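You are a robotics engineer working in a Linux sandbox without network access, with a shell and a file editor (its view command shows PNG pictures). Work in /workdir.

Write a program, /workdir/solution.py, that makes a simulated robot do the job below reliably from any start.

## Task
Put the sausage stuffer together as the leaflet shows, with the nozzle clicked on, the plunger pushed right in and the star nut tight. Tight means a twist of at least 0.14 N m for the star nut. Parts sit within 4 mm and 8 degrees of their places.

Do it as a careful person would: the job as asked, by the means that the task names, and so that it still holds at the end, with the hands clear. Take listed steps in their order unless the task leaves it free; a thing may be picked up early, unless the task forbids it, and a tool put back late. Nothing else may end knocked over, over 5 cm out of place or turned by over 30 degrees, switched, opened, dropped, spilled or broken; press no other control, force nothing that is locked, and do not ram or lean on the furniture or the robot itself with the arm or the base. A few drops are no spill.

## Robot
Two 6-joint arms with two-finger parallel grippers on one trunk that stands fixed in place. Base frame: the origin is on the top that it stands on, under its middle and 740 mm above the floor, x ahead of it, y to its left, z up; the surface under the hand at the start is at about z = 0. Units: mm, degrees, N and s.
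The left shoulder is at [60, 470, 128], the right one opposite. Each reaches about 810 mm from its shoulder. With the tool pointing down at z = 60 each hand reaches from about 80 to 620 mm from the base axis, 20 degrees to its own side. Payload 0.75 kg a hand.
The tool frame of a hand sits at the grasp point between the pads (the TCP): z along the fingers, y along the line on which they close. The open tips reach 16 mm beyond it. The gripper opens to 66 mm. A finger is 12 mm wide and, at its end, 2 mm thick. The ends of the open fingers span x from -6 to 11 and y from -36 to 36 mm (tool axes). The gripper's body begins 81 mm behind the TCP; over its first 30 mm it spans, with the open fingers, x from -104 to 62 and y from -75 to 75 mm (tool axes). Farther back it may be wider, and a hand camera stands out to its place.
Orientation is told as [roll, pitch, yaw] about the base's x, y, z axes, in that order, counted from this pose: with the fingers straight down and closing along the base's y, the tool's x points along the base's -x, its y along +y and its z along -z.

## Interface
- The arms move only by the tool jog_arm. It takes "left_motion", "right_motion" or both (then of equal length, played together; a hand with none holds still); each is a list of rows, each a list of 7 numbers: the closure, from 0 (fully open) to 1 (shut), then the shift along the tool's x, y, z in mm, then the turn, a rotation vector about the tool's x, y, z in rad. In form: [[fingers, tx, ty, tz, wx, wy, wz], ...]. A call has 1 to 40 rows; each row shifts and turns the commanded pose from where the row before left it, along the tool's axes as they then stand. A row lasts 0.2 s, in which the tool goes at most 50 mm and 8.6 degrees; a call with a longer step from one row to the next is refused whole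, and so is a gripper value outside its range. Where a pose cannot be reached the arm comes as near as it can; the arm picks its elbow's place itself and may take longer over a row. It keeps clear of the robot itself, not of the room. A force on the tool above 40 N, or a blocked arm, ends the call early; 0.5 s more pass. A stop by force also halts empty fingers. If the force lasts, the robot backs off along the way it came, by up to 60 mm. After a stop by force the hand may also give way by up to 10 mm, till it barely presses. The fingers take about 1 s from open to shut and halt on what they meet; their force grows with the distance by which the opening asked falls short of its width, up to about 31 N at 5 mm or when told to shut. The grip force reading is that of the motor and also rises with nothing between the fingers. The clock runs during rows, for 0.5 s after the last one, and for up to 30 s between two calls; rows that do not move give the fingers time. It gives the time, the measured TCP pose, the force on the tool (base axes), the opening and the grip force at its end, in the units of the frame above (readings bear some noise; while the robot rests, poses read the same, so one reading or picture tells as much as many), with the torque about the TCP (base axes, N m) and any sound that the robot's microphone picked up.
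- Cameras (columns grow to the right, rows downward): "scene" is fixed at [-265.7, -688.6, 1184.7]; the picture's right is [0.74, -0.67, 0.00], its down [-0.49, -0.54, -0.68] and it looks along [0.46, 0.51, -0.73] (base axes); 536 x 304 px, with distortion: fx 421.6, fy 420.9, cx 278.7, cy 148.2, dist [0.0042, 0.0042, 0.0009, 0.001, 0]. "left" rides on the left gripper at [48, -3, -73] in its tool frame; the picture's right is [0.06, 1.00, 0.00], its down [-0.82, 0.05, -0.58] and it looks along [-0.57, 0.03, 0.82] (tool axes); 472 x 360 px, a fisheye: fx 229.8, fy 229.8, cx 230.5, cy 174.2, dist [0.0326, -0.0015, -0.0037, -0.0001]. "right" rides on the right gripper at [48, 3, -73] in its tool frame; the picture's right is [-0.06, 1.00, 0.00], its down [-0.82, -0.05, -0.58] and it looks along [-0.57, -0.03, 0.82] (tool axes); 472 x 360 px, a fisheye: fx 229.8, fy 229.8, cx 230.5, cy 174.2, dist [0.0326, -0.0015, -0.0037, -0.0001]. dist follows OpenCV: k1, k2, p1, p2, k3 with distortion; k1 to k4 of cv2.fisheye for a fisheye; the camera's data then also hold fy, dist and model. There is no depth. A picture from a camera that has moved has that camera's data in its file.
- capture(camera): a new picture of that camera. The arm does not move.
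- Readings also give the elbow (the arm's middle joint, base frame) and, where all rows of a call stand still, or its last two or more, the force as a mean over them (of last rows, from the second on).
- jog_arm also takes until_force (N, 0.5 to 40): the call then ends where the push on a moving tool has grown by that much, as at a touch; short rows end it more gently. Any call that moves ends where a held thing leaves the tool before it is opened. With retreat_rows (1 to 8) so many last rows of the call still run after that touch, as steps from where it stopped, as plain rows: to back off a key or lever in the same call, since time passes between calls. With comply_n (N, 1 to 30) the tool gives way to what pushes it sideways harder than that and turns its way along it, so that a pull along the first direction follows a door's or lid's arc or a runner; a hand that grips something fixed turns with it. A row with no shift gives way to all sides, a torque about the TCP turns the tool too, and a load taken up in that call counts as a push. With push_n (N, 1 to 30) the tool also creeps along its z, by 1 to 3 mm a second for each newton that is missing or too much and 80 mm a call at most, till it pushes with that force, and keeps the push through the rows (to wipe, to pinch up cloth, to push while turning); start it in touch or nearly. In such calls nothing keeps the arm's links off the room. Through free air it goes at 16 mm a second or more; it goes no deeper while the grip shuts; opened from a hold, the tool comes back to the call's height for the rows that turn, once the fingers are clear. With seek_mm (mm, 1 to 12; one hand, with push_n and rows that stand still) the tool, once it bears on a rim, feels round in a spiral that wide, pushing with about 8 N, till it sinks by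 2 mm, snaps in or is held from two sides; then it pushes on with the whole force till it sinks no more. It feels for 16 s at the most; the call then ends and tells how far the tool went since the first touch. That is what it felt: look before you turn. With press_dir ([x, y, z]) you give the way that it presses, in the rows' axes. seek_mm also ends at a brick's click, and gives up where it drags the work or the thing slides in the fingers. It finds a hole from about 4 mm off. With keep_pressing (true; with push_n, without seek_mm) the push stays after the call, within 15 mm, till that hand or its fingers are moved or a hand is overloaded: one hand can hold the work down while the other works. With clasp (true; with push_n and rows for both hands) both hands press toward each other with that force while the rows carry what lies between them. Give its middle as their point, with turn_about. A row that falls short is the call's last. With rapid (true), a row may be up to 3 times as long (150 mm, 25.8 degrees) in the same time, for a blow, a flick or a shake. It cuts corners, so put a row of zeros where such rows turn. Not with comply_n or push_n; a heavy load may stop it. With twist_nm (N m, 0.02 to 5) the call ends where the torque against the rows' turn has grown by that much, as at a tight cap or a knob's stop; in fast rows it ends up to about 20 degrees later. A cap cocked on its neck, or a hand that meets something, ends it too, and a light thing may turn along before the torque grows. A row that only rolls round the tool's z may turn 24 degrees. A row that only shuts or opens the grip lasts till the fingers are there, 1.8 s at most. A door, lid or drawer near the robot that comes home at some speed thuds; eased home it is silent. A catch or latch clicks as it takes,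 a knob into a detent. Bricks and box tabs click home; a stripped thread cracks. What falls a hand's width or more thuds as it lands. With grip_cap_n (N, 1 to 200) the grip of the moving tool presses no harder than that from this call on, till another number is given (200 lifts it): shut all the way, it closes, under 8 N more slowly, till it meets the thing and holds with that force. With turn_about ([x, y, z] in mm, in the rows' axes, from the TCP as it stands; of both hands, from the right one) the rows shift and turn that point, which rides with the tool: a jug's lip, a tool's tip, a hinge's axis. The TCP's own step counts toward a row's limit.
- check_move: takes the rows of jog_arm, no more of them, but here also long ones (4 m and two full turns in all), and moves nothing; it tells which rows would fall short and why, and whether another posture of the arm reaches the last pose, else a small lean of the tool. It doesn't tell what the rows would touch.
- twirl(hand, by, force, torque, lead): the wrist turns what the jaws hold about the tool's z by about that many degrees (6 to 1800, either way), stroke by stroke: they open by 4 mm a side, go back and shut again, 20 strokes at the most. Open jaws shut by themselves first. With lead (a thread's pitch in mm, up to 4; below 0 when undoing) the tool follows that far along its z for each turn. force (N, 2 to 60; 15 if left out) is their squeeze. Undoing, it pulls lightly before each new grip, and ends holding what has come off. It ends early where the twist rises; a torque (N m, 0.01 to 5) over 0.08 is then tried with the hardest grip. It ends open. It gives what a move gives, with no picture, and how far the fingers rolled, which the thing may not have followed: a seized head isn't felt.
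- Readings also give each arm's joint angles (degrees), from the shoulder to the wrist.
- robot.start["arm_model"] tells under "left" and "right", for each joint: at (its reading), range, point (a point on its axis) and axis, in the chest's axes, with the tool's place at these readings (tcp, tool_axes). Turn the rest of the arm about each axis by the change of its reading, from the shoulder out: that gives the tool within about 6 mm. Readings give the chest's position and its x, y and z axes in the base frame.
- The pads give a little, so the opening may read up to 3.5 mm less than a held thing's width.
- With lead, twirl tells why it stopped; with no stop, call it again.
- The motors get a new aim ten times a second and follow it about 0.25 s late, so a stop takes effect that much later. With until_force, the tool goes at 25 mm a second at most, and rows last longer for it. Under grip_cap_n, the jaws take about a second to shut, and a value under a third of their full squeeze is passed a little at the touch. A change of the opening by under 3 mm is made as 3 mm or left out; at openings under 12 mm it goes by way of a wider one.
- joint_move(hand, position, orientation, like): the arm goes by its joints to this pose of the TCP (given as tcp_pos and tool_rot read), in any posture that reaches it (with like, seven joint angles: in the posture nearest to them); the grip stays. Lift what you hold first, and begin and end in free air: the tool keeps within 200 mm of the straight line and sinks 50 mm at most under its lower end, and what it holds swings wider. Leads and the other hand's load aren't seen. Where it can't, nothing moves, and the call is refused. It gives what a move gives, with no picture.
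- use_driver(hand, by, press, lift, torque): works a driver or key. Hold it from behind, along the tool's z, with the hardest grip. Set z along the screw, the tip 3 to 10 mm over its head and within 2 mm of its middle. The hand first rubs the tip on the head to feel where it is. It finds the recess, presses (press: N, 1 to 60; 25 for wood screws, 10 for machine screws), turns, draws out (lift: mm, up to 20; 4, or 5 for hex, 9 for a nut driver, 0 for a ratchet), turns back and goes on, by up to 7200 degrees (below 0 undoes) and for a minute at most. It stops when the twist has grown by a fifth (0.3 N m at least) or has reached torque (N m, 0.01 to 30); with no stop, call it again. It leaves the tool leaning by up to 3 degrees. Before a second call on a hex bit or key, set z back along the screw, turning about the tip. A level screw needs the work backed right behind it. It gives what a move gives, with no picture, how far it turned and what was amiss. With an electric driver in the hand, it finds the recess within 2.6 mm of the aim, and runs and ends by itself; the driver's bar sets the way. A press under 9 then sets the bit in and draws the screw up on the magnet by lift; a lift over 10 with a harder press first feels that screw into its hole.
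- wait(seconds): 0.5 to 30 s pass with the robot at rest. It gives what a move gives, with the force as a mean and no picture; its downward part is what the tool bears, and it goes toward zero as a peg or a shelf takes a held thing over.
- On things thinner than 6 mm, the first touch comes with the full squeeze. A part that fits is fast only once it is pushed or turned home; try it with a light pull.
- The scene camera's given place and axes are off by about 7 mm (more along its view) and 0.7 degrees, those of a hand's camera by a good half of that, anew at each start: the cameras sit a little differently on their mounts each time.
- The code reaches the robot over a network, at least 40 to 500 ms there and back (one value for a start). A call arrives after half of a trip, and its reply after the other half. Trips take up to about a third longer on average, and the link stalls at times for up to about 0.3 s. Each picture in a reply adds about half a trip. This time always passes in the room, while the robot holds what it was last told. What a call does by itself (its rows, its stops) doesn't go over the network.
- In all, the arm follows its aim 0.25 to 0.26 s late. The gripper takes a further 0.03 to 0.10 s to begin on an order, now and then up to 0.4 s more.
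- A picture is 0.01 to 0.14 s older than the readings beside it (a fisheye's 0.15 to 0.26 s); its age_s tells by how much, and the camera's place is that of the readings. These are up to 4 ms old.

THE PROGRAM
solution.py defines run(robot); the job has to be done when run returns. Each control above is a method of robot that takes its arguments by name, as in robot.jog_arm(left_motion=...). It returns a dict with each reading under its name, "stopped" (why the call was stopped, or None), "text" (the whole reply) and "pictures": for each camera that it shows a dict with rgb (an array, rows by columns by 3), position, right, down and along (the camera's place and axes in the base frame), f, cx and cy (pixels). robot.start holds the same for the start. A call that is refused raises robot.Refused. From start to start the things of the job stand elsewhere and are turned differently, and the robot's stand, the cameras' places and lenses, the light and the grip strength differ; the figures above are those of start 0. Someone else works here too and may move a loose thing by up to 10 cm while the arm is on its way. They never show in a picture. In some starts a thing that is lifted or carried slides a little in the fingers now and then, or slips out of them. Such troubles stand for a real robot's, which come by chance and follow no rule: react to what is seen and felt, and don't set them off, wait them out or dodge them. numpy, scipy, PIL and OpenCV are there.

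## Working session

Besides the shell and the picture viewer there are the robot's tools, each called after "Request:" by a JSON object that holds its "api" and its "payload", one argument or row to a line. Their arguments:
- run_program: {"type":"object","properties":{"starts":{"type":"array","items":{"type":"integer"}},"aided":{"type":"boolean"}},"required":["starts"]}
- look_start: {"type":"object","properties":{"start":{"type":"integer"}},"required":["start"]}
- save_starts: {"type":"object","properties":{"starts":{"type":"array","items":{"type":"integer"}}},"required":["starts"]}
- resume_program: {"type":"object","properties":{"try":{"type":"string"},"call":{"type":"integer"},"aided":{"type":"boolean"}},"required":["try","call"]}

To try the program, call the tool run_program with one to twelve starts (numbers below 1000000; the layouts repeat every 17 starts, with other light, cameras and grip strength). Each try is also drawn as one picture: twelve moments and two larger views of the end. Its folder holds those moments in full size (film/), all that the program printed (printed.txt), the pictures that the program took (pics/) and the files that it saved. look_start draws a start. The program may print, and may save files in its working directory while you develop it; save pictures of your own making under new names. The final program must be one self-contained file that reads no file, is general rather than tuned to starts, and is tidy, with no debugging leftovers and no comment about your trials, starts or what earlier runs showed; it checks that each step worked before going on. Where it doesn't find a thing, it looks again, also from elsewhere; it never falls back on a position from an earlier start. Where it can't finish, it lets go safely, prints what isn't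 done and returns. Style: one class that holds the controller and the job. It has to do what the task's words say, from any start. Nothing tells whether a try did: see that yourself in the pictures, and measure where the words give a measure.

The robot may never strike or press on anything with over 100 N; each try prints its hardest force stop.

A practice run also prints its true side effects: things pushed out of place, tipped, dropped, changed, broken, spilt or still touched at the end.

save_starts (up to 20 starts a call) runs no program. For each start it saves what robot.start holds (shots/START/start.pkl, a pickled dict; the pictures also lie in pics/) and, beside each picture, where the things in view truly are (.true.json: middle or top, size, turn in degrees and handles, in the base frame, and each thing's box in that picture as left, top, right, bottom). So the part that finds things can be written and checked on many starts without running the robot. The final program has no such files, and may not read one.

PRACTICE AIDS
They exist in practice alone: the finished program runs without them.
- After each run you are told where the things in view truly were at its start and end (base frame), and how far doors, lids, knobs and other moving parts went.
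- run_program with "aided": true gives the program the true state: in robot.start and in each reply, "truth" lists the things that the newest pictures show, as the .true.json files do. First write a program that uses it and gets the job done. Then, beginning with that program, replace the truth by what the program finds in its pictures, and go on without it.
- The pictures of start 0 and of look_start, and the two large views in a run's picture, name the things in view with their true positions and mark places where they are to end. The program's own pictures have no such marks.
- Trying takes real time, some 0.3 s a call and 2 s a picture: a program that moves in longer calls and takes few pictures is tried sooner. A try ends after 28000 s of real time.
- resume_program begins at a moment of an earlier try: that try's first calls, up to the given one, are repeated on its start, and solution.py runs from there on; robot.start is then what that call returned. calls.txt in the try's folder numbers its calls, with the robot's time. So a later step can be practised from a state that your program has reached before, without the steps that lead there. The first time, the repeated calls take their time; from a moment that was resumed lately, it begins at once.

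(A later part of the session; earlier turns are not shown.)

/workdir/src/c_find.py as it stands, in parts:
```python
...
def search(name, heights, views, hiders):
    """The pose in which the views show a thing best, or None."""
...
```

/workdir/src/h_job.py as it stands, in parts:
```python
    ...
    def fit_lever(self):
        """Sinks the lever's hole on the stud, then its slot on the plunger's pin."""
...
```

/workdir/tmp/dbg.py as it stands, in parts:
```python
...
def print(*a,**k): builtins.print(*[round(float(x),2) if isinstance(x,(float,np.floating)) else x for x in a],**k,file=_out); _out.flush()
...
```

```bash
cd /workdir; for s in 102 31 32 39 41 47; do echo == $s; grep -a "Setback\|put together" runs/074_start$s/dbg.txt | sed 's/  */ /g; s/the force on.*//; s/Setback //' | cut -c1-100 | tr '\n' '|'; echo; done; grep -ah "stroke" runs/074_start{102,31,32,39,41,47}/dbg.txt | awk '$5>0.13' | cut -c1-60 | tr '\n' ';'; python3 - <<'E'
import re,glob,numpy as np
for f in sorted(glob.glob('runs/074*/dbg.txt')):
    t=open(f).read(); out=[]
    for k in('back','low','set','end'):
        a=np.array([[float(x) for x in m.split()] for m in re.findall(r'\] %s \[([^\]]*)\]'%k,t)])
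        out.append('%s xy%.1f z %.1f..%.1f'%(k,np.hypot(a[:,0],a[:,1]).max(),a[:,2].min(),a[:,2].max()))
    print(f[5:17],' | '.join(out))
E
```

```text
== 102
The stuffer is put together.|INJECT failed the lever is not between the fingers|TRUTH True [[], []]|INJECT out 30|while RECHECK: the lever does not sit in its place|TRUTH True [[], []]|INJECT failed the lever is not between the fingers|TRUTH True [[], []]|
== 31
The stuffer is put together.|INJECT failed the fingers land on something by the lever|TRUTH True [[], []]|INJECT out 30|while RECHECK: the lever does not sit in its place|TRUTH True [[], []]|INJECT out 14|TRUTH True [[], []]|
== 32
The stuffer is put together.|INJECT out 55|while RECHECK: the lever does not sit in its place|TRUTH True [[], []]|INJECT out 30|while RECHECK: the lever does not sit in its place|TRUTH True [[], []]|INJECT out 14|TRUTH True [[], []]|
== 39
The stuffer is put together.|INJECT failed the lever is not between the fingers|TRUTH True [[], []]|INJECT out 30|while RECHECK: the lever does not sit in its place|while RECHECK: the plunger does not sit in its place|TRUTH True [[], []]|INJECT out 14|TRUTH True [[], []]|
== 41
while putting the lever on: stopped in row 7 (left hand): the held thing left the tool; the commande|The stuffer is put together.|INJECT out 55|while RECHECK: the lever does not sit in its place|TRUTH True [[], []]|INJECT failed the lever is not between the fingers|TRUTH True [[], []]|INJECT failed the lever is not between the fingers|TRUTH True [[], []]|
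== 47
The stuffer is put together.|INJECT out 55|while RECHECK: the lever does not sit in its place|TRUTH True [[], []]|INJECT out 30|while RECHECK: the lever does not sit in its place|TRUTH True [[], []]|INJECT out 14|TRUTH True [[], []]|
1628s [1076] stroke 25 0.25 0.03 1.06 30.4;1639s [1083] stroke 26 0.36 0.03 1.06 30.8;1934s [1172] stroke 25 0.45 0.09 1.16 30.5;1946s [1178] stroke 26 0.33 0.09 1.16 30.5;1510s [848] stroke 25 0.21 0.02 0.99 31.1;1524s [855] stroke 26 0.41 0.02 0.99 30.3;1716s [962] stroke 25 0.2 0.06 0.15 30.6;1731s [970] stroke 26 0.32 0.06 0.15 31.0;1744s [979] stroke 27 0.5 0.06 -0.57 30.2;1423s [870] stroke 26 0.33 0.05 0.23 30.8;1435s [879] stroke 27 0.67 0.05 -0.08 30.4;1552s [850] stroke 25 0.24 0.06 -0.3 30.8;1565s [857] stroke 26 0.55 0.06 -0.3 30.4;074_start102 back xy2.7 z 3.4..12.2 | low xy3.4 z -1.9..4.7 | set xy1.2 z -1.9..1.9 | end xy2.7 z -4.1..0.7
074_start31/ back xy3.0 z 5.6..15.3 | low xy2.5 z -0.1..6.8 | set xy1.5 z -1.9..1.9 | end xy3.2 z -3.3..1.3
074_start32/ back xy2.4 z 8.3..10.1 | low xy3.1 z 0.4..3.8 | set xy1.5 z -0.8..1.9 | end xy1.8 z -1.8..1.3
074_start39/ back xy4.4 z 5.6..15.5 | low xy3.3 z -0.5..5.8 | set xy1.4 z -3.8..2.3 | end xy3.6 z -4.0..2.1
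074_start41/ back xy3.2 z 3.1..12.4 | low xy3.7 z -1.1..9.2 | set xy1.5 z -1.9..1.6 | end xy4.3 z -4.5..1.7
074_start47/ back xy2.4 z 7.9..12.4 | low xy2.2 z 0.1..4.1 | set xy1.4 z -2.0..2.0 | end xy1.8 z -2.9..1.1
```

```bash
cd /workdir; python3 - <<'E'
import re,glob
n=k1=k2=m=0
for f in sorted(glob.glob('runs/0[4-7]*/dbg.txt')):
    t=open(f,errors='ignore').read()
    a=re.search(r'MARK fit_lever(.*?)MARK check_lever ',t,re.S)
    if a: n+=1; k1+=' shut ' in a.group(1)
    b=re.search(r'MARK check_nozzle2(.*?)MARK check_lever2',t,re.S)
    if b and 'INJECT out' not in t.split('MARK check_nozzle2')[0]: m+=1; k2+=' shut ' in b.group(1)
    for x in (a,b):
        if x and ' shut ' in x.group(1) and '072' not in f: print(f,re.findall(r'plunger \[ *([-\d.]+)',x.group(1)),re.findall('Setback.*',x.group(1)))
print(n,k1,m,k2)
E
grep -a -B3 -A1 "INJECT failed" runs/074_start41/dbg.txt | cut -c1-150 | head -20
```

```text
runs/048_start52/dbg.txt ['7.3', '5.2', '5.', '5.3', '5.2', '5.', '5.2', '5.3', '4.9', '4.8', '2.4'] ['Setback while checking lever and plunger: the plunger does not sit in its place', 'Setback while checking lever and plunger: the plunger does not sit in its place', 'Setback while checking lever and plunger: the plunger does not sit in its place']
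runs/048_start55/dbg.txt ['5.4', '2.5'] []
runs/048_start57/dbg.txt ['5.4', '0.7'] []
runs/048_start58/dbg.txt ['9.3', '0.2'] []
runs/048_start60/dbg.txt ['10.6', '11.4', '11.4', '11.1', '5.8', '5.7', '5.8', '3.7'] ['Setback while checking lever and plunger: the plunger does not sit in its place', 'Setback while checking lever and plunger: the plunger does not sit in its place']
runs/048_start60/dbg.txt ['3.8', '3.1'] []
runs/052_start55/dbg.txt ['4.9', '0.3'] []
runs/054_start72/dbg.txt ['4.7', '0.9'] []
runs/064_start56/dbg.txt ['3.4', '0.7'] []
57 9 48 1
  spot#145 s0.95 w164 l0.92 [403.1  82.5  77.9] ypr 142.2 0.8 1.5 lever
  spot#146 s0.91 w179 l0.88 [403.2  82.4  78.1] ypr 142.2 0.8 0.5 lever
1710s [1034] shut 28.1 29.5 [-0.6  3.6 -0.1  0.1  0.7  0.5]
Setback INJECT failed the lever is not between the fingers
1720s [1040] route left [20]
--
  spot#150 s0.95 w152 l0.86 [402.9  82.3  77.9] ypr 142.8 0.5 -0.3 lever
  spot#151 s0.94 w168 l0.89 [402.9  82.2  77.6] ypr 142.8 0.4 -0.4 lever
1778s [1071] shut 28.1 30.2 [ 0.3  3.7 -0.2 -0.4 -0.3  0.4]
Setback INJECT failed the lever is not between the fingers
1787s [1077] route left [20]
```

```bash
cd /workdir; ls src tmp | head -120; wc -l src/*.py
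```

```text
src:
a_geo.py
b_shape.py
c_find.py
c_things.py
c_vision.py
d_arm.py
e_motion.py
f_look.py
g_hand.py
h_job.py

tmp:
T5.pkl
T5b.pkl
a.png
b.png
basem.py
bases.pkl
c.png
cal.pkl
cand0.pkl
cand1.pkl
crop.py
dbg.py
dev.py
drops.py
e1.py
e2.py
e3.py
e4.py
e5.py
e6.py
e7.py
ed.py
emb.py
fit0.py
fz.py
geo.py
kin.py
lib0.py
lib1.py
like.pkl
mont.py
o1
o2
p_barrel.png
p_lever.png
p_nozzle.png
p_nut.png
p_plunger.png
partm.py
parts.pkl
plot.py
probe.py
pv.py
r97.pkl
refit.py
replay.py
slides.py
solution_035.py
solution_045.py
solution_050.py
solution_053.py
solution_056.py
solution_065.py
solution_069.py
src_old
src_old10
src_old11
src_old2
src_old3
src_old4
src_old5
src_old6
src_old7
src_old8
src_old9
state.py
sv.py
t1.py
t2.py
t3.py
t4.py
t5.py
t56.py
t6.py
t7.py
t89.py
t_att.py
t_att2.py
t_cand.py
t_cand2.py
t_dark.py
t_iou.py
t_pin.py
t_tilt.py
t_v.py
tc.pkl
tc.py
tc2.py
tc3.py
tidy.py
tl.py
tl2.py
tri.py
v.py
w1.py
w2.py
w3.py
w4.py
w5.py
x1.py
x10.py
x11.py
x2.py
x3.py
x3p.py
x4.py
x5.py
    79 src/a_geo.py
   125 src/b_shape.py
   192 src/c_find.py
   113 src/c_things.py
   162 src/c_vision.py
    87 src/d_arm.py
   187 src/e_motion.py
   139 src/f_look.py
   464 src/g_hand.py
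   404 src/h_job.py
  1952 total
```

```bash
cd /workdir; cat src/h_job.py
```

```text
    # ------------------------------------------------------------ the job

    def seat(self, name):
        """Where a part belongs; the lever's place goes with the plunger's pin."""
        base = self.places["base"]
        if name == "lever":
            return base @ lever_seat(apply(inv(base) @ self.places["plunger"], PIN))
        return base @ SEATS[name]

    def sits(self, name, views, doubt, mm, degrees):
        """Measures a part, and tells whether it sits in its place within so many mm and degrees."""
        shows = self.measure(name, views, doubt)
        miss = inv(self.seat(name)) @ self.places[name]
        axes = {"plunger": [X, Z], "nut": [Z]}.get(name, [X])
        return shows and np.linalg.norm(miss[:3, 3]) < mm and max(angle(miss[:3, :3] @ axis, axis) for axis in axes) < degrees

    def look_over(self, name, hand):
        """Views of a part's place from two sides."""
        target = self.seat(name)[:3, 3]
        return [self.look(hand, target, 230, heading(target - SHOULDER[hand]) + swing, 35) for swing in (-35, 35)]

    def check(self, name, views, doubt, mm=3.0, degrees=4.0):
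        """Makes sure that a part sits in its place; in doubt, it is looked at again."""
        if not (self.sits(name, views, doubt, mm, degrees) or self.sits(name, self.look_over(name, views[0].hand), 4 * doubt, mm, degrees)):
            raise Setback(f"the {name} does not sit in its place")

    def fit_barrel(self):
        """Lowers the barrel with the front cradle between its collar and its shoulder."""
        hand, seat = "left", self.seat("barrel")
        arm, neck = self.arms[hand], (-57, 0, 0)
        self.fetch("barrel", hand, [seat, shift(z=60) @ seat])
        seat = self.seat("barrel")
        self.travel(hand, seat @ shift(5, 0, 72) @ inv(arm.grip))
        self.orient(hand)
        self.bring(hand, seat @ shift(5, 0, 55), within=(1.5, 3))
        self.bring(hand, seat @ shift(2, 0, 31), neck)
        self.orient(hand)
        arm.touching = True
        # The shoulder feels along the cradle till the collar is past its top, then leaves it to clear the slot's floor.
        self.glide(hand, seat @ shift(-2, 0, 30) @ inv(arm.grip), speed=5)
        self.note("down", dd(self.held(hand, seat)), self.reading[hand + "_force"])
        self.sink(hand, apply(arm.grip, neck), seat[2, 3] + 21, 3, -2 * seat[:3, 0])
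        self.orient(hand)
        self.note("down", dd(self.held(hand, seat)), self.reading[hand + "_force"])
        if apply(self.held(hand, seat), neck)[2] > 23:
            raise Setback("the barrel's collar rests on the cradle")
        for height in (19.5, 6):
            self.glide(hand, seat @ shift(1.2, 0, height) @ inv(arm.grip), speed=5)
            self.note("down", dd(self.held(hand, seat)), self.reading[hand + "_force"])
        for side in (-1, 1, -1):
            self.sink(hand, arm.grip[:3, 3], seat[2, 3] - 3, 3, 1.5 * side * seat[:3, 0])
            self.orient(hand)
            self.note("down", dd(self.held(hand, seat)), self.reading[hand + "_force"])
            if apply(self.held(hand, seat), neck)[2] < 2.2:
                self.release(hand)
                return self.check("barrel", self.orient(hand), spread(2, (0.1, 1.5, 1)), degrees=2.0)
        raise Setback("the barrel jams in the cradles")

    def fit_nozzle(self):
        """Pushes the nozzle on the barrel's outlet, harder and harder, till it clicks."""
        hand, seat = "left", self.seat("nozzle")
        arm, mouth = self.arms[hand], (42.5, 0, 0)
        if self.clicked and not arm.load:
            return
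        self.fetch("nozzle", hand, [seat, seat @ shift(-30, 0, 30)])
        seat = self.seat("nozzle")
        self.travel(hand, seat @ shift(-45, 0, 25) @ inv(arm.grip))
        self.orient(hand)
        self.bring(hand, seat @ shift(-26, 0, 0), mouth, (1, 1))
        self.orient(hand)
        self.bring(hand, seat @ shift(-19, 0, 0), mouth, (0.9, 0.9))
        arm.way_out, self.clicked = -35 * seat[:3, 0], False
        for depth in (16, 13, 10, 7):
            self.settle(hand, seat @ shift(-depth) @ inv(arm.grip), apply(arm.grip, mouth), (0.8, 0.8), tries=3, spare=np.inf)
            arm.touching = True
            self.note("enter", depth, dd(self.held(hand, seat)), self.reading[hand + "_force"])
        for force in (7, 11, 15, 18, 21, 24, 27, 30):
            depth, clicked = self.held(hand, seat)[0, 3], self.clicked
            self.press(hand, seat @ shift(min(depth + 2, 0)) @ inv(arm.grip), apply(arm.grip, mouth), force * seat[:3, 0] - force / 10 * Z)
            self.note("push", force, dd(self.held(hand, seat)), self.reading[hand + "_force"])
            along, *aside = apply(self.held(hand, seat), mouth) - mouth
            if clicked or force >= 11 and along < -10 or np.hypot(*aside) > 3.5:
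                break
        if not self.clicked:
            raise Setback("the nozzle does not click on")
        self.release(hand)

    def check_nozzle(self):
        seat = self.seat("nozzle")
        view = self.look("left", apply(seat, (45, 0, 0)), 190, heading(seat[:, 0]) + 50, 30)
        self.check("barrel", [view], spread(1.5, (0.1, 0.7, 0.7)), 4.0)
        self.check("nozzle", [view], spread(2.5, (0.1, 1.5, 1.5)), 3.5, 6.0)

    def fit_plunger(self):
        """Lays the plunger's rod in the guide and slides its head into the barrel, watched by the other hand."""
        hand, watcher, seat = "right", "left", self.seat("plunger")
        arm, head, entry = self.arms[hand], (-108, 0, 0), shift(133, 0, 0.2)
        self.fetch("plunger", hand, [seat @ entry @ shift(z=50), seat @ entry @ shift(-55)])
        self.mark("plungerheld")
        seat = self.seat("plunger")
        entry = seat @ entry
        self.travel(hand, entry @ shift(z=65) @ inv(arm.grip))
        self.orient(hand)
        self.bring(hand, entry @ shift(z=45), within=(1.5, 3))
        self.aim_at(watcher, apply(entry, (-100, 0, 0)), 210, heading(seat[:, 0]) + 70, 45)
        self.orient(hand, watcher)
        self.bring(hand, entry @ shift(z=18), (-68, 0, 0))
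        self.sink(hand, apply(arm.grip, (-68, 0, 0)), seat[2, 3] + 4, 3)
        arm.touching = False
        for _ in range(2):
            self.bring(hand, entry @ shift(*head) @ turn(Y, -1.5) @ inv(shift(*head)), head, (1.0, 1.0))
            self.orient(hand, watcher)
        # The head enters with the shoulder at rest, whose friction would make it jump.
        for depth in (2, 5, 8, 11, 14):
            self.settle(hand, entry @ shift(-depth) @ inv(arm.grip), apply(arm.grip, head), (0.8, 0.8), tries=3, spare=np.inf)
            arm.touching = depth > 4
            self.note("enter", depth, dd(self.held(hand, entry)), apply(self.held(hand, entry), head) - head, self.reading[hand + "_force"])
        for depth in (20, 29, 40):
            arm.way_out = seat[:3, 0] * depth
            self.glide(hand, entry @ shift(-depth) @ inv(arm.grip), speed=5)
            self.note("slide", depth, dd(self.held(hand, entry)), self.reading[hand + "_force"])
            if self.held(hand, entry)[0, 3] > 7 - depth:
                break
        self.orient(hand, watcher)
        self.note("in", dd(self.held(hand, entry)), self.reading[hand + "_force"])
        arm.way_out = -seat[:3, 0] * self.held(hand, entry)[0, 3]
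        if self.held(hand, entry)[0, 3] > -28:
            raise Setback("the plunger's head catches on the barrel")
        self.release(hand)

    def push_plunger(self):
        """Pushes the plunger right in, with the fingers against the end of its rod."""
        hand, seat = "right", self.seat("plunger")
        arm, pusher = self.arms[hand], upright((108, 0, -6), 180, 22) @ shift(1.3, 0, -16)
        out = (inv(seat) @ self.places["plunger"])[0, 3]
        self.travel(hand, seat @ shift(out + 15, 0, 45) @ pusher)
        self.measure("plunger", self.orient(hand), SLIDING)
        out = max((inv(seat) @ self.places["plunger"])[0, 3], 1)
        self.fingers(hand, 6)
        self.glide(hand, seat @ shift(out + 10) @ pusher, speed=12)
        self.settle(hand, seat @ shift(out + 10) @ pusher, TIP, (1.5, 1.5))
        for depth in np.linspace(out, 1, int(out / 25) + 2):
            self.glide(hand, seat @ shift(depth) @ pusher, speed=8)
            self.places["plunger"] = seat @ shift(depth)
            self.note("shove", depth, dd(inv(seat) @ self.tool(hand) @ inv(pusher)), self.reading[hand + "_force"])
        arm.touching = True
        for force in (4, 8):
            self.press(hand, seat @ shift(-1) @ pusher, TIP, -force * seat[:3, 0])
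            self.note("shove", force, dd(inv(seat) @ self.tool(hand) @ inv(pusher)), self.reading[hand + "_force"])
        self.press(hand, self.tool(hand), TIP, np.zeros(3))
        arm.touching = False
        self.glide(hand, seat @ shift(15) @ pusher, speed=10)
        self.glide(hand, seat @ shift(15, 0, 45) @ pusher, speed=15)
        self.fingers(hand, OPENING)
        self.check("plunger", self.orient(hand), SLIDING, 3.0, 6.0)

    def onto_stud(self, hand, seat, mouth):
        """Lines the mouth of the held part's hole up over the stud, by the cameras of both hands, and sinks it on.

        A part that lands on the stud's tip slides outward, so the aim lies a little inward.
        """
        arm, tip = self.arms[hand], apply(self.places["base"], STUD)
        axes = turn(Z, heading(tip - SHOULDER[hand]))[:3, :3]
        asides = [(-0.6, 0, 0), (-0.6, 0, 0), (-1.8, 0, 0), (-0.6, 1.3, 0), (-0.6, -1.3, 0), (0.7, 0, 0)]
        for aside in asides[:1] + list(self.chance.permutation(asides[1:])) if self.wary else asides:
            aim = tip + axes @ aside
            hover = shift(*aim - apply(seat, mouth)) @ seat
            for height, within in ((10, (1, 2)), (4, (0.4, 1.5)), (4, (0.3, 1.5)), (4, (0.3, 1.5))):
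                self.bring(hand, shift(z=height) @ hover, mouth, within)
                self.orient(hand, OTHER[hand])
                miss = apply(self.tool(hand) @ arm.grip, mouth) - aim
                self.note("over", miss)
                if np.hypot(*miss[:2]) < 0.7 and 1 < miss[2] < 7:
                    break
            ends = []
            for force in (0, 2.5, -2.5, 2.5, -2.5):    # on the stud, it does not yield to a push from either side
                self.sink(hand, apply(arm.grip, mouth), tip[2] - 7, 2, force * axes[:, 1])
                ends.append(apply(self.tool(hand) @ arm.grip, mouth)[:2])
                self.note("wig", force, apply(self.tool(hand) @ arm.grip, mouth) - tip)
                caught = len(ends) > 2 and np.linalg.norm(ends[-1] - ends[-2]) < 2.5
                if caught:
                    break
            self.sink(hand, apply(arm.grip, mouth), tip[2] - 7, 2)
            self.orient(hand, OTHER[hand])
            miss = apply(self.tool(hand) @ arm.grip, mouth) - tip
            self.note("on", miss)
            if caught and miss[2] < -3 and np.hypot(*miss[:2]) < 3:
                return
            arm.touching = False
            self.glide(hand, shift(z=12) @ self.tool(hand), speed=8)
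        raise Setback(f"the {arm.load} does not go on the stud")

    def fit_lever(self):
        """Sinks the lever's hole on the stud, then its slot on the plunger's pin."""
        goals = [shift(z=height) @ self.seat("lever") for height in (0, 50)]
        hand = "right" if any(option.cost < 1.5 for option in self.holds("lever", "right", goals)) else "left"
        arm, watcher, stud = self.arms[hand], OTHER[hand], apply(self.places["base"], STUD)
        if self.wary and not self.arms[watcher].load:    # the pin may have been shifted
            self.measure("plunger", self.look_over("plunger", watcher), SLIDING)
        self.fetch("lever", hand, goals)
        self.mark("leverheld")
        seat = self.seat("lever")
        self.travel(hand, shift(z=65) @ seat @ inv(arm.grip))
        self.orient(hand)
        self.bring(hand, shift(z=40) @ seat, HOLE, (1.5, 3))
        self.aim_at(watcher, stud, 190, slant=50)
        self.orient(hand, watcher)
        self.onto_stud(hand, seat @ turn(Y, -2), HOLE)
        for force in (0, 2.5, -2.5, 2.5):    # eased from side to side, the slot finds the pin
            if self.held(hand, seat)[2, 3] > 4:
                self.sink(hand, arm.grip[:3, 3], seat[2, 3] + 1, 3, force * seat[:3, 1])
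        self.orient(hand, watcher)
        self.note("down", dd(self.held(hand, seat)), self.reading[hand + "_force"])
        if self.held(hand, seat)[2, 3] > 12:
            raise Setback("the lever does not go down on the pin")
        self.release(hand, 34)
        self.check("lever", self.orient(hand, watcher), TIPPING, 14.0, 10.5)

    def sweep_lever(self, views):
        """Finds lever and plunger anywhere along their stroke."""
        fits = []
        for out in range(0, 73, 6):
            self.places["plunger"] = self.seat("plunger") @ shift(out)
            fits.append((match(SHAPES["lever"], self.seat("lever"), views, self.hiders("lever"), TIPPING), self.places["plunger"]))
        self.note("sweep", [int(fit.weight * fit.support) for fit, _ in fits])
        self.places["plunger"] = max(fits, key=lambda fit: fit[0].weight * fit[0].support)[1]
        self.places["lever"] = self.seat("lever")

    def check_lever(self):
        """Makes sure that lever and plunger are in place."""
        views = self.look_over("lever", "right")
        if self.wary:
            self.sweep_lever(views)
        home = self.sits("plunger", views, SLIDING, 2.3, 6.0)
        self.check("lever", views, TIPPING, 10.0, 10.5)
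        if not home:
            self.swing_home()

    def swing_home(self):
        """Pushes a plunger that has been drawn out back in with the lever."""
        plans = [(hand, self.plan_grip("lever", hand, self.holds("lever", hand))) for hand in SIDE]
        if not any(plan for _, plan in plans):
            raise Setback("the lever is out of reach")
        hand, plan = min(plans, key=lambda entry: entry[1].cost if entry[1] else np.inf)
        self.hover("lever", hand, plan.tool)
        self.grasp("lever", hand, plan.take, PARTS["lever"].gape, PARTS["lever"].width)
        out = max((inv(self.seat("plunger")) @ self.places["plunger"])[0, 3], 0)
        for depth in np.linspace(out, 0, int(out / 6) + 2):    # the lever droops, and has to be borne up to pass over the guide
            self.places["plunger"] = self.seat("plunger") @ shift(depth)
            self.places["lever"] = self.seat("lever")
            goal = self.places["lever"] @ plan.take
            self.press(hand, goal, TIP, (11 if out > 12 else 3) * Z)
            self.note("swung", depth, dd(inv(goal) @ self.tool(hand)), self.reading[hand + "_force"])
            if np.linalg.norm((goal - self.tool(hand))[:2, 3]) > 14:
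                break
        else:
            for force in (4, 7, 10):
                self.press(hand, goal, TIP, 3 * Z - force * self.places["lever"][:3, 1])
                self.note("pushed", dd(inv(goal) @ self.tool(hand)), self.reading[hand + "_force"])
        self.press(hand, self.tool(hand), TIP, np.zeros(3))
        self.fingers(hand, 34)
        self.withdraw(hand)
        self.check("plunger", self.look_over("lever", "right"), SLIDING, 3.0, 6.0)

    def nut_plan(self):
        """The hand that is nearer to the stud, the nut's seat as it faces that hand, and the ends of a stroke."""
        middle = self.seat("nut")[:3, 3]
        hand = min(SIDE, key=lambda hand: np.linalg.norm(middle - SHOULDER[hand]))
        seat = shift(*middle) @ turn(Z, heading(middle - SHOULDER[hand]))
        return hand, seat, [shift(z=15) @ seat @ turn(Z, side * SWING) for side in (1, -1)]

    def clear_nut(self):
        """Gets the nut to the side of the hand that is to turn it, before the other parts bar the way."""
        hand, _, ends = self.nut_plan()
        holds = self.holds("nut", hand, ends)
        later = [(SHAPES[name], self.places["base"] @ SEATS[name]) for name in ("nozzle", "plunger", "lever")]
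        self.empty_hands()
        for _ in range(4):
            self.find("nut")
            if SIDE[hand] * self.places["nut"][1, 3] > 140 and self.plan_grip("nut", hand, holds, later):
                return
            self.move_aside("nut", hand, holds, later)
        raise Setback("the nut finds no place to wait")

    def start_nut(self):
        """Sinks the nut on the stud and gives it a first turn."""
        hand, seat, ends = self.nut_plan()
        arm, watcher, stud = self.arms[hand], OTHER[hand], apply(self.places["base"], STUD)
        self.fetch("nut", hand, ends)
        self.mark("nutheld")
        seat = seat @ turn(Z, -20 * SIDE[hand])
        self.travel(hand, shift(z=60) @ seat @ inv(arm.grip))
        self.orient(hand)
        self.bring(hand, shift(z=35) @ seat, HUB, (1.5, 3))
        self.aim_at(watcher, stud, 190, heading(-seat[:, 0]) - 35 * SIDE[hand], 60)
        self.orient(hand, watcher)
        self.onto_stud(hand, seat, HUB)
        self.glide(hand, frame(ends[1][:3, :3], (self.tool(hand) @ arm.grip)[:3, 3]) @ inv(arm.grip), speed=15, point=arm.grip[:3, 3])
        self.release(hand, 44)
        self.check("nut", self.orient(hand, watcher), spread((2, 2, 3), (2, 2, 20)), 11.0, 8.0)

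    def tighten_nut(self):
        """Turns the nut down stroke by stroke, till its twist is well beyond what the arm's own friction shows."""
        hand, seat, ends = self.nut_plan()
        arm, hold = self.arms[hand], shift(z=2) @ self.holds("nut", hand, ends)[0].hold

        def tool_at(swing):
            return frame(seat[:3, :3], self.places["nut"][:3, 3]) @ turn(Z, swing) @ hold

        def swing_to(swing, lift=0):
            self.glide(hand, shift(z=lift) @ tool_at(swing), speed=21, point=inv(hold)[:3, 3])
            return self.reading[hand + "_torque"][2]

        self.travel(hand, shift(z=45) @ tool_at(SWING))
        self.spot("nut", hand, spread(3, (0.3, 0.3, 20)))
        swing_to(SWING)
        idle, twists = swing_to(-SWING), [0.0]
        for stroke in range(50):
            self.fingers(hand, 44)
            arm.touching = False
            self.glide(hand, shift(z=7) @ self.tool(hand), speed=8)    # on the way back, a finger passes over the lever
            swing_to(SWING, 7)
            self.note("back", apply(self.tool(hand), TIP) - apply(tool_at(SWING), TIP))
            swing_to(SWING)
            self.note("low", apply(self.tool(hand), TIP) - apply(tool_at(SWING), TIP))
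            if stroke % 3 == 0:
                self.spot("nut", hand, spread(1.5, (0.3, 0.3, 20)))
            self.settle(hand, tool_at(SWING), TIP, (1.5, 2), tries=5)
            self.note("set", apply(self.tool(hand), TIP) - apply(tool_at(SWING), TIP))
            self.fingers(hand, 0)
            arm.touching = True
            down = self.places["nut"][2, 3] < seat[2, 3] + 2.5
            twists.append(0.0)
            for swing in np.linspace(SWING, -SWING, 9 if down else 2)[1:]:
                twists[-1] = max(twists[-1], swing_to(swing) - idle)
                if twists[-1] > FIRM:
                    break
            self.note("stroke", stroke, twists[-1], idle, self.places["nut"][2, 3] - seat[2, 3], self.reading[hand + "_grip_width"])
            self.note("end", apply(self.tool(hand), TIP) - apply(tool_at(swing), TIP))
            if down and min(twists[-2:]) > TIGHT + 0.06:
                break
        self.fingers(hand, 44)
        self.withdraw(hand)
        if twists[-1] < TIGHT:
            raise Setback("the nut does not come tight")
        self.check("nut", self.orient(hand), spread(2, (1, 1, 20)), 4.0)

    def run(self):
        steps = ((self.find_base, "finding the base"), (self.survey, "finding the parts"),
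                 (self.fit_barrel, "seating the barrel"), (self.clear_nut, "moving the nut aside"),
                 (self.fit_nozzle, "clicking the nozzle on"), (self.check_nozzle, "checking the nozzle"),
                 (self.fit_plunger, "putting the plunger in"), (self.push_plunger, "pushing the plunger right in"),
                 (self.fit_lever, "putting the lever on"), (self.check_lever, "checking lever and plunger"),
                 (self.start_nut, "starting the nut"), (self.tighten_nut, "tightening the nut"),
                 (self.check_nozzle, "checking the nozzle again"), (self.check_lever, "checking lever and plunger again"))
        for index, (step, what) in enumerate(steps):
            if index < getattr(self, "done", 0): continue  # self.note(
            if not self.attempt(step, what):
                print("Not done:", ", ".join(what for _, what in steps[index:]))
                break
            self.done = index + 1  # self.note(
            self.mark(step.__name__ + "2" * (index > 11))
        else:
            print("The stuffer is put together.")
        self.attempt(self.finish, "clearing the hands")

    def attempt(self, step, what):
        """Does a step, again after each setback, and tells whether it worked in the end."""
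        for count in range(ATTEMPTS):
            self.wary = count > 0
            try:
                if count:
                    self.recover()
                if count and count % 2 == 0:    # a fresh grip may do better
                    self.empty_hands()
                step()
                return True
            except (Setback, self.robot.Refused) as setback:
                print(f"Setback while {what}: {setback}")
        return False

    def recover(self):
        """Takes stock of what the hands still hold, and brings them out into free air."""
        for hand, arm in self.arms.items():
            if arm.load and not self.gripping(hand):
                self.places[arm.load], arm.load = self.tool(hand) @ arm.grip, None
            if not arm.load:
                self.fingers(hand, min(max(self.reading[hand + "_grip_width"] + 12, 40), OPENING))
            elif arm.way_out is not None:
                self.glide(hand, shift(*arm.way_out) @ self.tool(hand), speed=5)
            self.withdraw(hand)

    def finish(self):
        """Lays down whatever is still held and parks both hands."""
        if any(arm.load or arm.touching for arm in self.arms.values()):
            self.recover()
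            self.empty_hands()
        for hand in SIDE:
            self.park(hand)


def run(robot):
    Assembler(robot).run()
```

```bash
cd /workdir; python3 tmp/tidy.py; wc -l solution.py; grep -n "note(\|mark(\|truth\|open(\|pickle" solution.py | head; python3 -c "import ast;ast.parse(open('solution.py').read())"; python3 -m pyflakes solution.py 2>&1 | head; cp solution.py tmp/solution_075.py; rm -rf tmp/src_old12; cp -r src tmp/src_old12
```

```text
unused name __init__
lines 1895 longest 144
1895 solution.py
python3.13: No module named pyflakes
```

Request:
{"api": "run_program", "payload": {
  "starts": [109,110,111,112,113,114,115,116]
}}

```text
start 109: the program ran to its end; ended at 1295 s after 883 calls; force stops 0; side effects: none; picture: runs/075_start109/film.png
truly, at the start (base frame, mm): stuffer barrel middle [227.0, 212.0, 42.0], turned 33.0 degrees; plunger middle [199.0, -20.0, 33.0], turned -66.0 degrees; stuffer lever middle [431.0, -126.0, 6.0], turned -136.0 degrees; sausage nozzle middle [463.0, 399.0, 30.0], turned -146.0 degrees; star nut middle [547.0, 420.0, 11.0], turned -43.0 degrees; barrel rest middle [223.0, 212.0, 15.0], turned -57.0 degrees; nozzle rest middle [460.0, 395.0, 13.0], turned -126.0 degrees
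truly, at the end (base frame, mm): stuffer barrel middle [420.0, 219.0, 68.0], turned -1.0 degrees; plunger middle [420.0, 158.0, 68.0], turned -90.0 degrees; stuffer lever middle [401.0, 79.0, 78.0], turned 144.0 degrees; sausage nozzle middle [420.0, 325.0, 68.0], turned -153.0 degrees; star nut middle [490.0, 15.0, 93.0], turned -156.0 degrees; nozzle rest middle [460.0, 395.0, 13.0], turned -126.0 degrees; barrel rest middle [224.0, 212.0, 15.0], turned -56.0 degrees; lever rest middle [485.0, -195.0, 8.0], turned -178.0 degrees
Setback while seating the barrel: the barrel's collar rests on the cradle
The stuffer is put together.

start 110: the program ran to its end; ended at 1357 s after 969 calls; force stops 0; side effects: none; picture: runs/075_start110/film.png
truly, at the start (base frame, mm): stuffer barrel middle [226.0, 270.0, 42.0], turned 13.0 degrees; plunger middle [308.0, -53.0, 33.0], turned -78.0 degrees; stuffer lever middle [487.0, -272.0, 6.0], turned 174.0 degrees; sausage nozzle middle [402.0, 488.0, 30.0], turned -80.0 degrees; star nut middle [512.0, 366.0, 11.0], turned 94.0 degrees; plunger rest middle [306.0, -45.0, 14.0], turned -78.0 degrees; barrel rest middle [222.0, 272.0, 15.0], turned -77.0 degrees; lever rest middle [480.0, -190.0, 8.0], turned 180.0 degrees; nozzle rest middle [405.0, 483.0, 13.0], turned -61.0 degrees
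truly, at the end (base frame, mm): stuffer barrel middle [419.0, 219.0, 68.0], turned -1.0 degrees; plunger middle [420.0, 159.0, 68.0], turned -90.0 degrees; stuffer lever middle [401.0, 82.0, 78.0], turned 143.0 degrees; sausage nozzle middle [419.0, 325.0, 68.0], turned -3.0 degrees; star nut middle [490.0, 15.0, 93.0], turned 144.0 degrees; nozzle rest middle [405.0, 483.0, 13.0], turned -61.0 degrees; barrel rest middle [223.0, 272.0, 15.0], turned -77.0 degrees; lever rest middle [480.0, -190.0, 8.0], turned 180.0 degrees
The stuffer is put together.

start 111: the program ran to its end; ended at 1724 s after 1105 calls; force stops 0; side effects: none; picture: runs/075_start111/film.png
truly, at the start (base frame, mm): stuffer barrel middle [285.0, 239.0, 42.0], turned 5.0 degrees; plunger middle [244.0, -76.0, 33.0], turned -96.0 degrees; stuffer lever middle [491.0, -247.0, 18.0], turned 20.0 degrees; sausage nozzle middle [459.0, 365.0, 30.0], turned -113.0 degrees; star nut middle [473.0, 284.0, 11.0], turned -106.0 degrees; plunger rest middle [244.0, -68.0, 14.0], turned -96.0 degrees; barrel rest middle [281.0, 241.0, 15.0], turned -85.0 degrees; lever rest middle [467.0, -280.0, 8.0], turned -169.0 degrees; nozzle rest middle [459.0, 360.0, 13.0], turned -93.0 degrees; leaflet middle [682.0, 111.0, 133.0], turned -86.0 degrees
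truly, at the end (base frame, mm): stuffer barrel middle [419.0, 119.0, 68.0], turned -1.0 degrees; plunger middle [420.0, 58.0, 68.0], turned -90.0 degrees; stuffer lever middle [401.0, -20.0, 78.0], turned 144.0 degrees; sausage nozzle middle [419.0, 225.0, 68.0], turned 0.0 degrees; star nut middle [490.0, -85.0, 93.0], turned 90.0 degrees; nozzle rest middle [459.0, 358.0, 13.0], turned -94.0 degrees; barrel rest middle [282.0, 241.0, 15.0], turned -85.0 degrees; lever rest middle [467.0, -280.0, 8.0], turned -169.0 degrees
Setback while clicking the nozzle on: stopped in row 7 (left hand): the held thing left the tool; the commanded pose is now the measured one
The stuffer is put together.

start 112: the program ran to its end; ended at 2197 s after 1331 calls; force stops 0; side effects: none; picture: runs/075_start112/film.png
truly, at the start (base frame, mm): stuffer barrel middle [250.0, 193.0, 42.0], turned 34.0 degrees; plunger middle [184.0, -123.0, 33.0], turned -52.0 degrees; stuffer lever middle [443.0, -280.0, 7.0], turned -60.0 degrees; sausage nozzle middle [386.0, 302.0, 30.0], turned -82.0 degrees; star nut middle [438.0, 386.0, 11.0], turned -140.0 degrees; plunger rest middle [179.0, -117.0, 14.0], turned -52.0 degrees; barrel rest middle [246.0, 193.0, 15.0], turned -56.0 degrees; nozzle rest middle [389.0, 298.0, 13.0], turned -62.0 degrees; lever rest middle [505.0, -295.0, 8.0], turned -154.0 degrees; leaflet middle [673.0, 120.0, 133.0], turned -85.0 degrees
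truly, at the end (base frame, mm): stuffer barrel middle [419.0, 119.0, 68.0], turned -1.0 degrees; plunger middle [420.0, 58.0, 68.0], turned -90.0 degrees; stuffer lever middle [401.0, -20.0, 78.0], turned 143.0 degrees; sausage nozzle middle [419.0, 225.0, 68.0], turned -180.0 degrees; star nut middle [490.0, -85.0, 93.0], turned 29.0 degrees; nozzle rest middle [389.0, 295.0, 13.0], turned -62.0 degrees; barrel rest middle [246.0, 193.0, 15.0], turned -56.0 degrees; lever rest middle [505.0, -295.0, 8.0], turned -154.0 degrees; plunger rest middle [179.0, -117.0, 14.0], turned -52.0 degrees
Setback while clicking the nozzle on: stopped in row 7 (left hand): the held thing left the tool; the commanded pose is now the measured one
Setback while clicking the nozzle on: the nozzle does not show in the fingers
Setback while putting the lever on: the lever has swung in the fingers
The stuffer is put together.

start 113: the program ran to its end; ended at 1738 s after 989 calls; force stops 0; side effects: none; picture: runs/075_start113/film.png
truly, at the start (base frame, mm): stuffer barrel middle [257.0, 228.0, 42.0], turned -30.0 degrees; plunger middle [191.0, -33.0, 33.0], turned -88.0 degrees; stuffer lever middle [496.0, -252.0, 9.0], turned 28.0 degrees; sausage nozzle middle [468.0, 366.0, 30.0], turned -85.0 degrees; star nut middle [496.0, 244.0, 11.0], turned -123.0 degrees; barrel rest middle [255.0, 231.0, 15.0], turned -120.0 degrees; plunger rest middle [191.0, -25.0, 14.0], turned -88.0 degrees; nozzle rest middle [470.0, 361.0, 13.0], turned -65.0 degrees; leaflet middle [655.0, 57.0, 133.0], turned -90.0 degrees; lever rest middle [587.0, -239.0, 8.0], turned 147.0 degrees
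truly, at the end (base frame, mm): stuffer barrel middle [419.0, 119.0, 68.0], turned -1.0 degrees; plunger middle [420.0, 58.0, 68.0], turned -90.0 degrees; stuffer lever middle [401.0, -19.0, 78.0], turned 143.0 degrees; sausage nozzle middle [419.0, 225.0, 68.0], turned 1.0 degrees; star nut middle [490.0, -85.0, 93.0], turned -26.0 degrees; nozzle rest middle [470.0, 361.0, 13.0], turned -65.0 degrees; barrel rest middle [256.0, 231.0, 15.0], turned -120.0 degrees; lever rest middle [587.0, -239.0, 8.0], turned 147.0 degrees
The stuffer is put together.

start 114: the program ran to its end; ended at 1653 s after 1147 calls; force stops 0; side effects: none; picture: runs/075_start114/film.png
truly, at the start (base frame, mm): stuffer barrel middle [249.0, 262.0, 42.0], turned 19.0 degrees; plunger middle [230.0, 51.0, 33.0], turned -72.0 degrees; stuffer lever middle [469.0, -169.0, 6.0], turned -135.0 degrees; sausage nozzle middle [404.0, 423.0, 30.0], turned -115.0 degrees; star nut middle [472.0, 357.0, 11.0], turned 23.0 degrees; nozzle rest middle [403.0, 418.0, 13.0], turned -95.0 degrees; barrel rest middle [245.0, 263.0, 15.0], turned -71.0 degrees; leaflet middle [644.0, 251.0, 133.0], turned -81.0 degrees
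truly, at the end (base frame, mm): stuffer barrel middle [420.0, 219.0, 68.0], turned -1.0 degrees; plunger middle [420.0, 159.0, 68.0], turned -90.0 degrees; stuffer lever middle [401.0, 82.0, 78.0], turned 143.0 degrees; sausage nozzle middle [420.0, 325.0, 68.0], turned -2.0 degrees; star nut middle [490.0, 15.0, 93.0], turned -158.0 degrees; nozzle rest middle [403.0, 418.0, 13.0], turned -95.0 degrees; barrel rest middle [246.0, 263.0, 15.0], turned -71.0 degrees; leaflet middle [644.0, 251.0, 133.0], turned -81.0 degrees; lever rest middle [426.0, -114.0, 8.0], turned -152.0 degrees
Setback while putting the plunger in: stopped in row 7 (right hand): the held thing left the tool; the commanded pose is now the measured one
Setback while putting the lever on: stopped in row 4 (right hand): the held thing left the tool; the commanded pose is now the measured one
The stuffer is put together.

start 115: the program ran to its end; ended at 2258 s after 1344 calls; force stops 0; side effects: none; picture: runs/075_start115/film.png
truly, at the start (base frame, mm): stuffer barrel middle [168.0, 149.0, 42.0], turned 14.0 degrees; plunger middle [204.0, -159.0, 33.0], turned -117.0 degrees; stuffer lever middle [454.0, -303.0, 8.0], turned -104.0 degrees; sausage nozzle middle [329.0, 360.0, 30.0], turned -129.0 degrees; star nut middle [366.0, 203.0, 11.0], turned 171.0 degrees; plunger rest middle [208.0, -152.0, 14.0], turned -117.0 degrees; barrel rest middle [164.0, 150.0, 15.0], turned -76.0 degrees; lever rest middle [418.0, -291.0, 8.0], turned 172.0 degrees; leaflet middle [617.0, 65.0, 133.0], turned -96.0 degrees; nozzle rest middle [327.0, 355.0, 13.0], turned -109.0 degrees
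truly, at the end (base frame, mm): stuffer barrel middle [369.0, 69.0, 68.0], turned -180.0 degrees; plunger middle [370.0, 8.0, 68.0], turned -90.0 degrees; stuffer lever middle [351.0, -69.0, 78.0], turned 143.0 degrees; sausage nozzle middle [369.0, 175.0, 68.0], turned -178.0 degrees; star nut middle [440.0, -135.0, 93.0], turned 34.0 degrees; nozzle rest middle [327.0, 355.0, 13.0], turned -109.0 degrees; lever rest middle [419.0, -291.0, 8.0], turned 172.0 degrees; plunger rest middle [207.0, -151.0, 14.0], turned -117.0 degrees; meat basin middle [630.0, 530.0, 36.0], turned -90.0 degrees; barrel rest middle [140.0, 152.0, 15.0], turned -77.0 degrees
Setback while seating the barrel: stopped in row 4 (left hand): the held thing left the tool; the commanded pose is now the measured one
Setback while seating the barrel: stopped in row 7 (left hand): the held thing left the tool; the commanded pose is now the measured one
Setback while seating the barrel: stopped in row 5 (left hand): the held thing left the tool; the commanded pose is now the measured one
Setback while putting the lever on: the lever has swung in the fingers
Setback while putting the lever on: the lever has moved
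The stuffer is put together.

start 116: the program ran to its end; ended at 1763 s after 1036 calls; force stops 0; side effects: none; picture: runs/075_start116/film.png
truly, at the start (base frame, mm): stuffer barrel middle [262.0, 217.0, 42.0], turned 8.0 degrees; plunger middle [290.0, -119.0, 33.0], turned -95.0 degrees; stuffer lever middle [554.0, -242.0, 8.0], turned -91.0 degrees; sausage nozzle middle [446.0, 347.0, 30.0], turned -89.0 degrees; star nut middle [552.0, 217.0, 11.0], turned -127.0 degrees; plunger rest middle [291.0, -112.0, 14.0], turned -95.0 degrees; barrel rest middle [259.0, 218.0, 15.0], turned -82.0 degrees; nozzle rest middle [448.0, 342.0, 13.0], turned -69.0 degrees; lever rest middle [506.0, -268.0, 8.0], turned -179.0 degrees; leaflet middle [702.0, 117.0, 133.0], turned -92.0 degrees
truly, at the end (base frame, mm): stuffer barrel middle [420.0, 119.0, 68.0], turned -1.0 degrees; plunger middle [420.0, 58.0, 68.0], turned -90.0 degrees; stuffer lever middle [401.0, -20.0, 78.0], turned 143.0 degrees; sausage nozzle middle [420.0, 225.0, 68.0], turned -48.0 degrees; star nut middle [490.0, -85.0, 93.0], turned -29.0 degrees; nozzle rest middle [447.0, 342.0, 13.0], turned -69.0 degrees; barrel rest middle [260.0, 218.0, 15.0], turned -82.0 degrees; lever rest middle [506.0, -268.0, 8.0], turned -179.0 degrees; plunger rest middle [291.0, -112.0, 14.0], turned -95.0 degrees
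Setback while putting the lever on: stopped in row 7 (right hand): the held thing left the tool; the commanded pose is now the measured one
The stuffer is put together.
```

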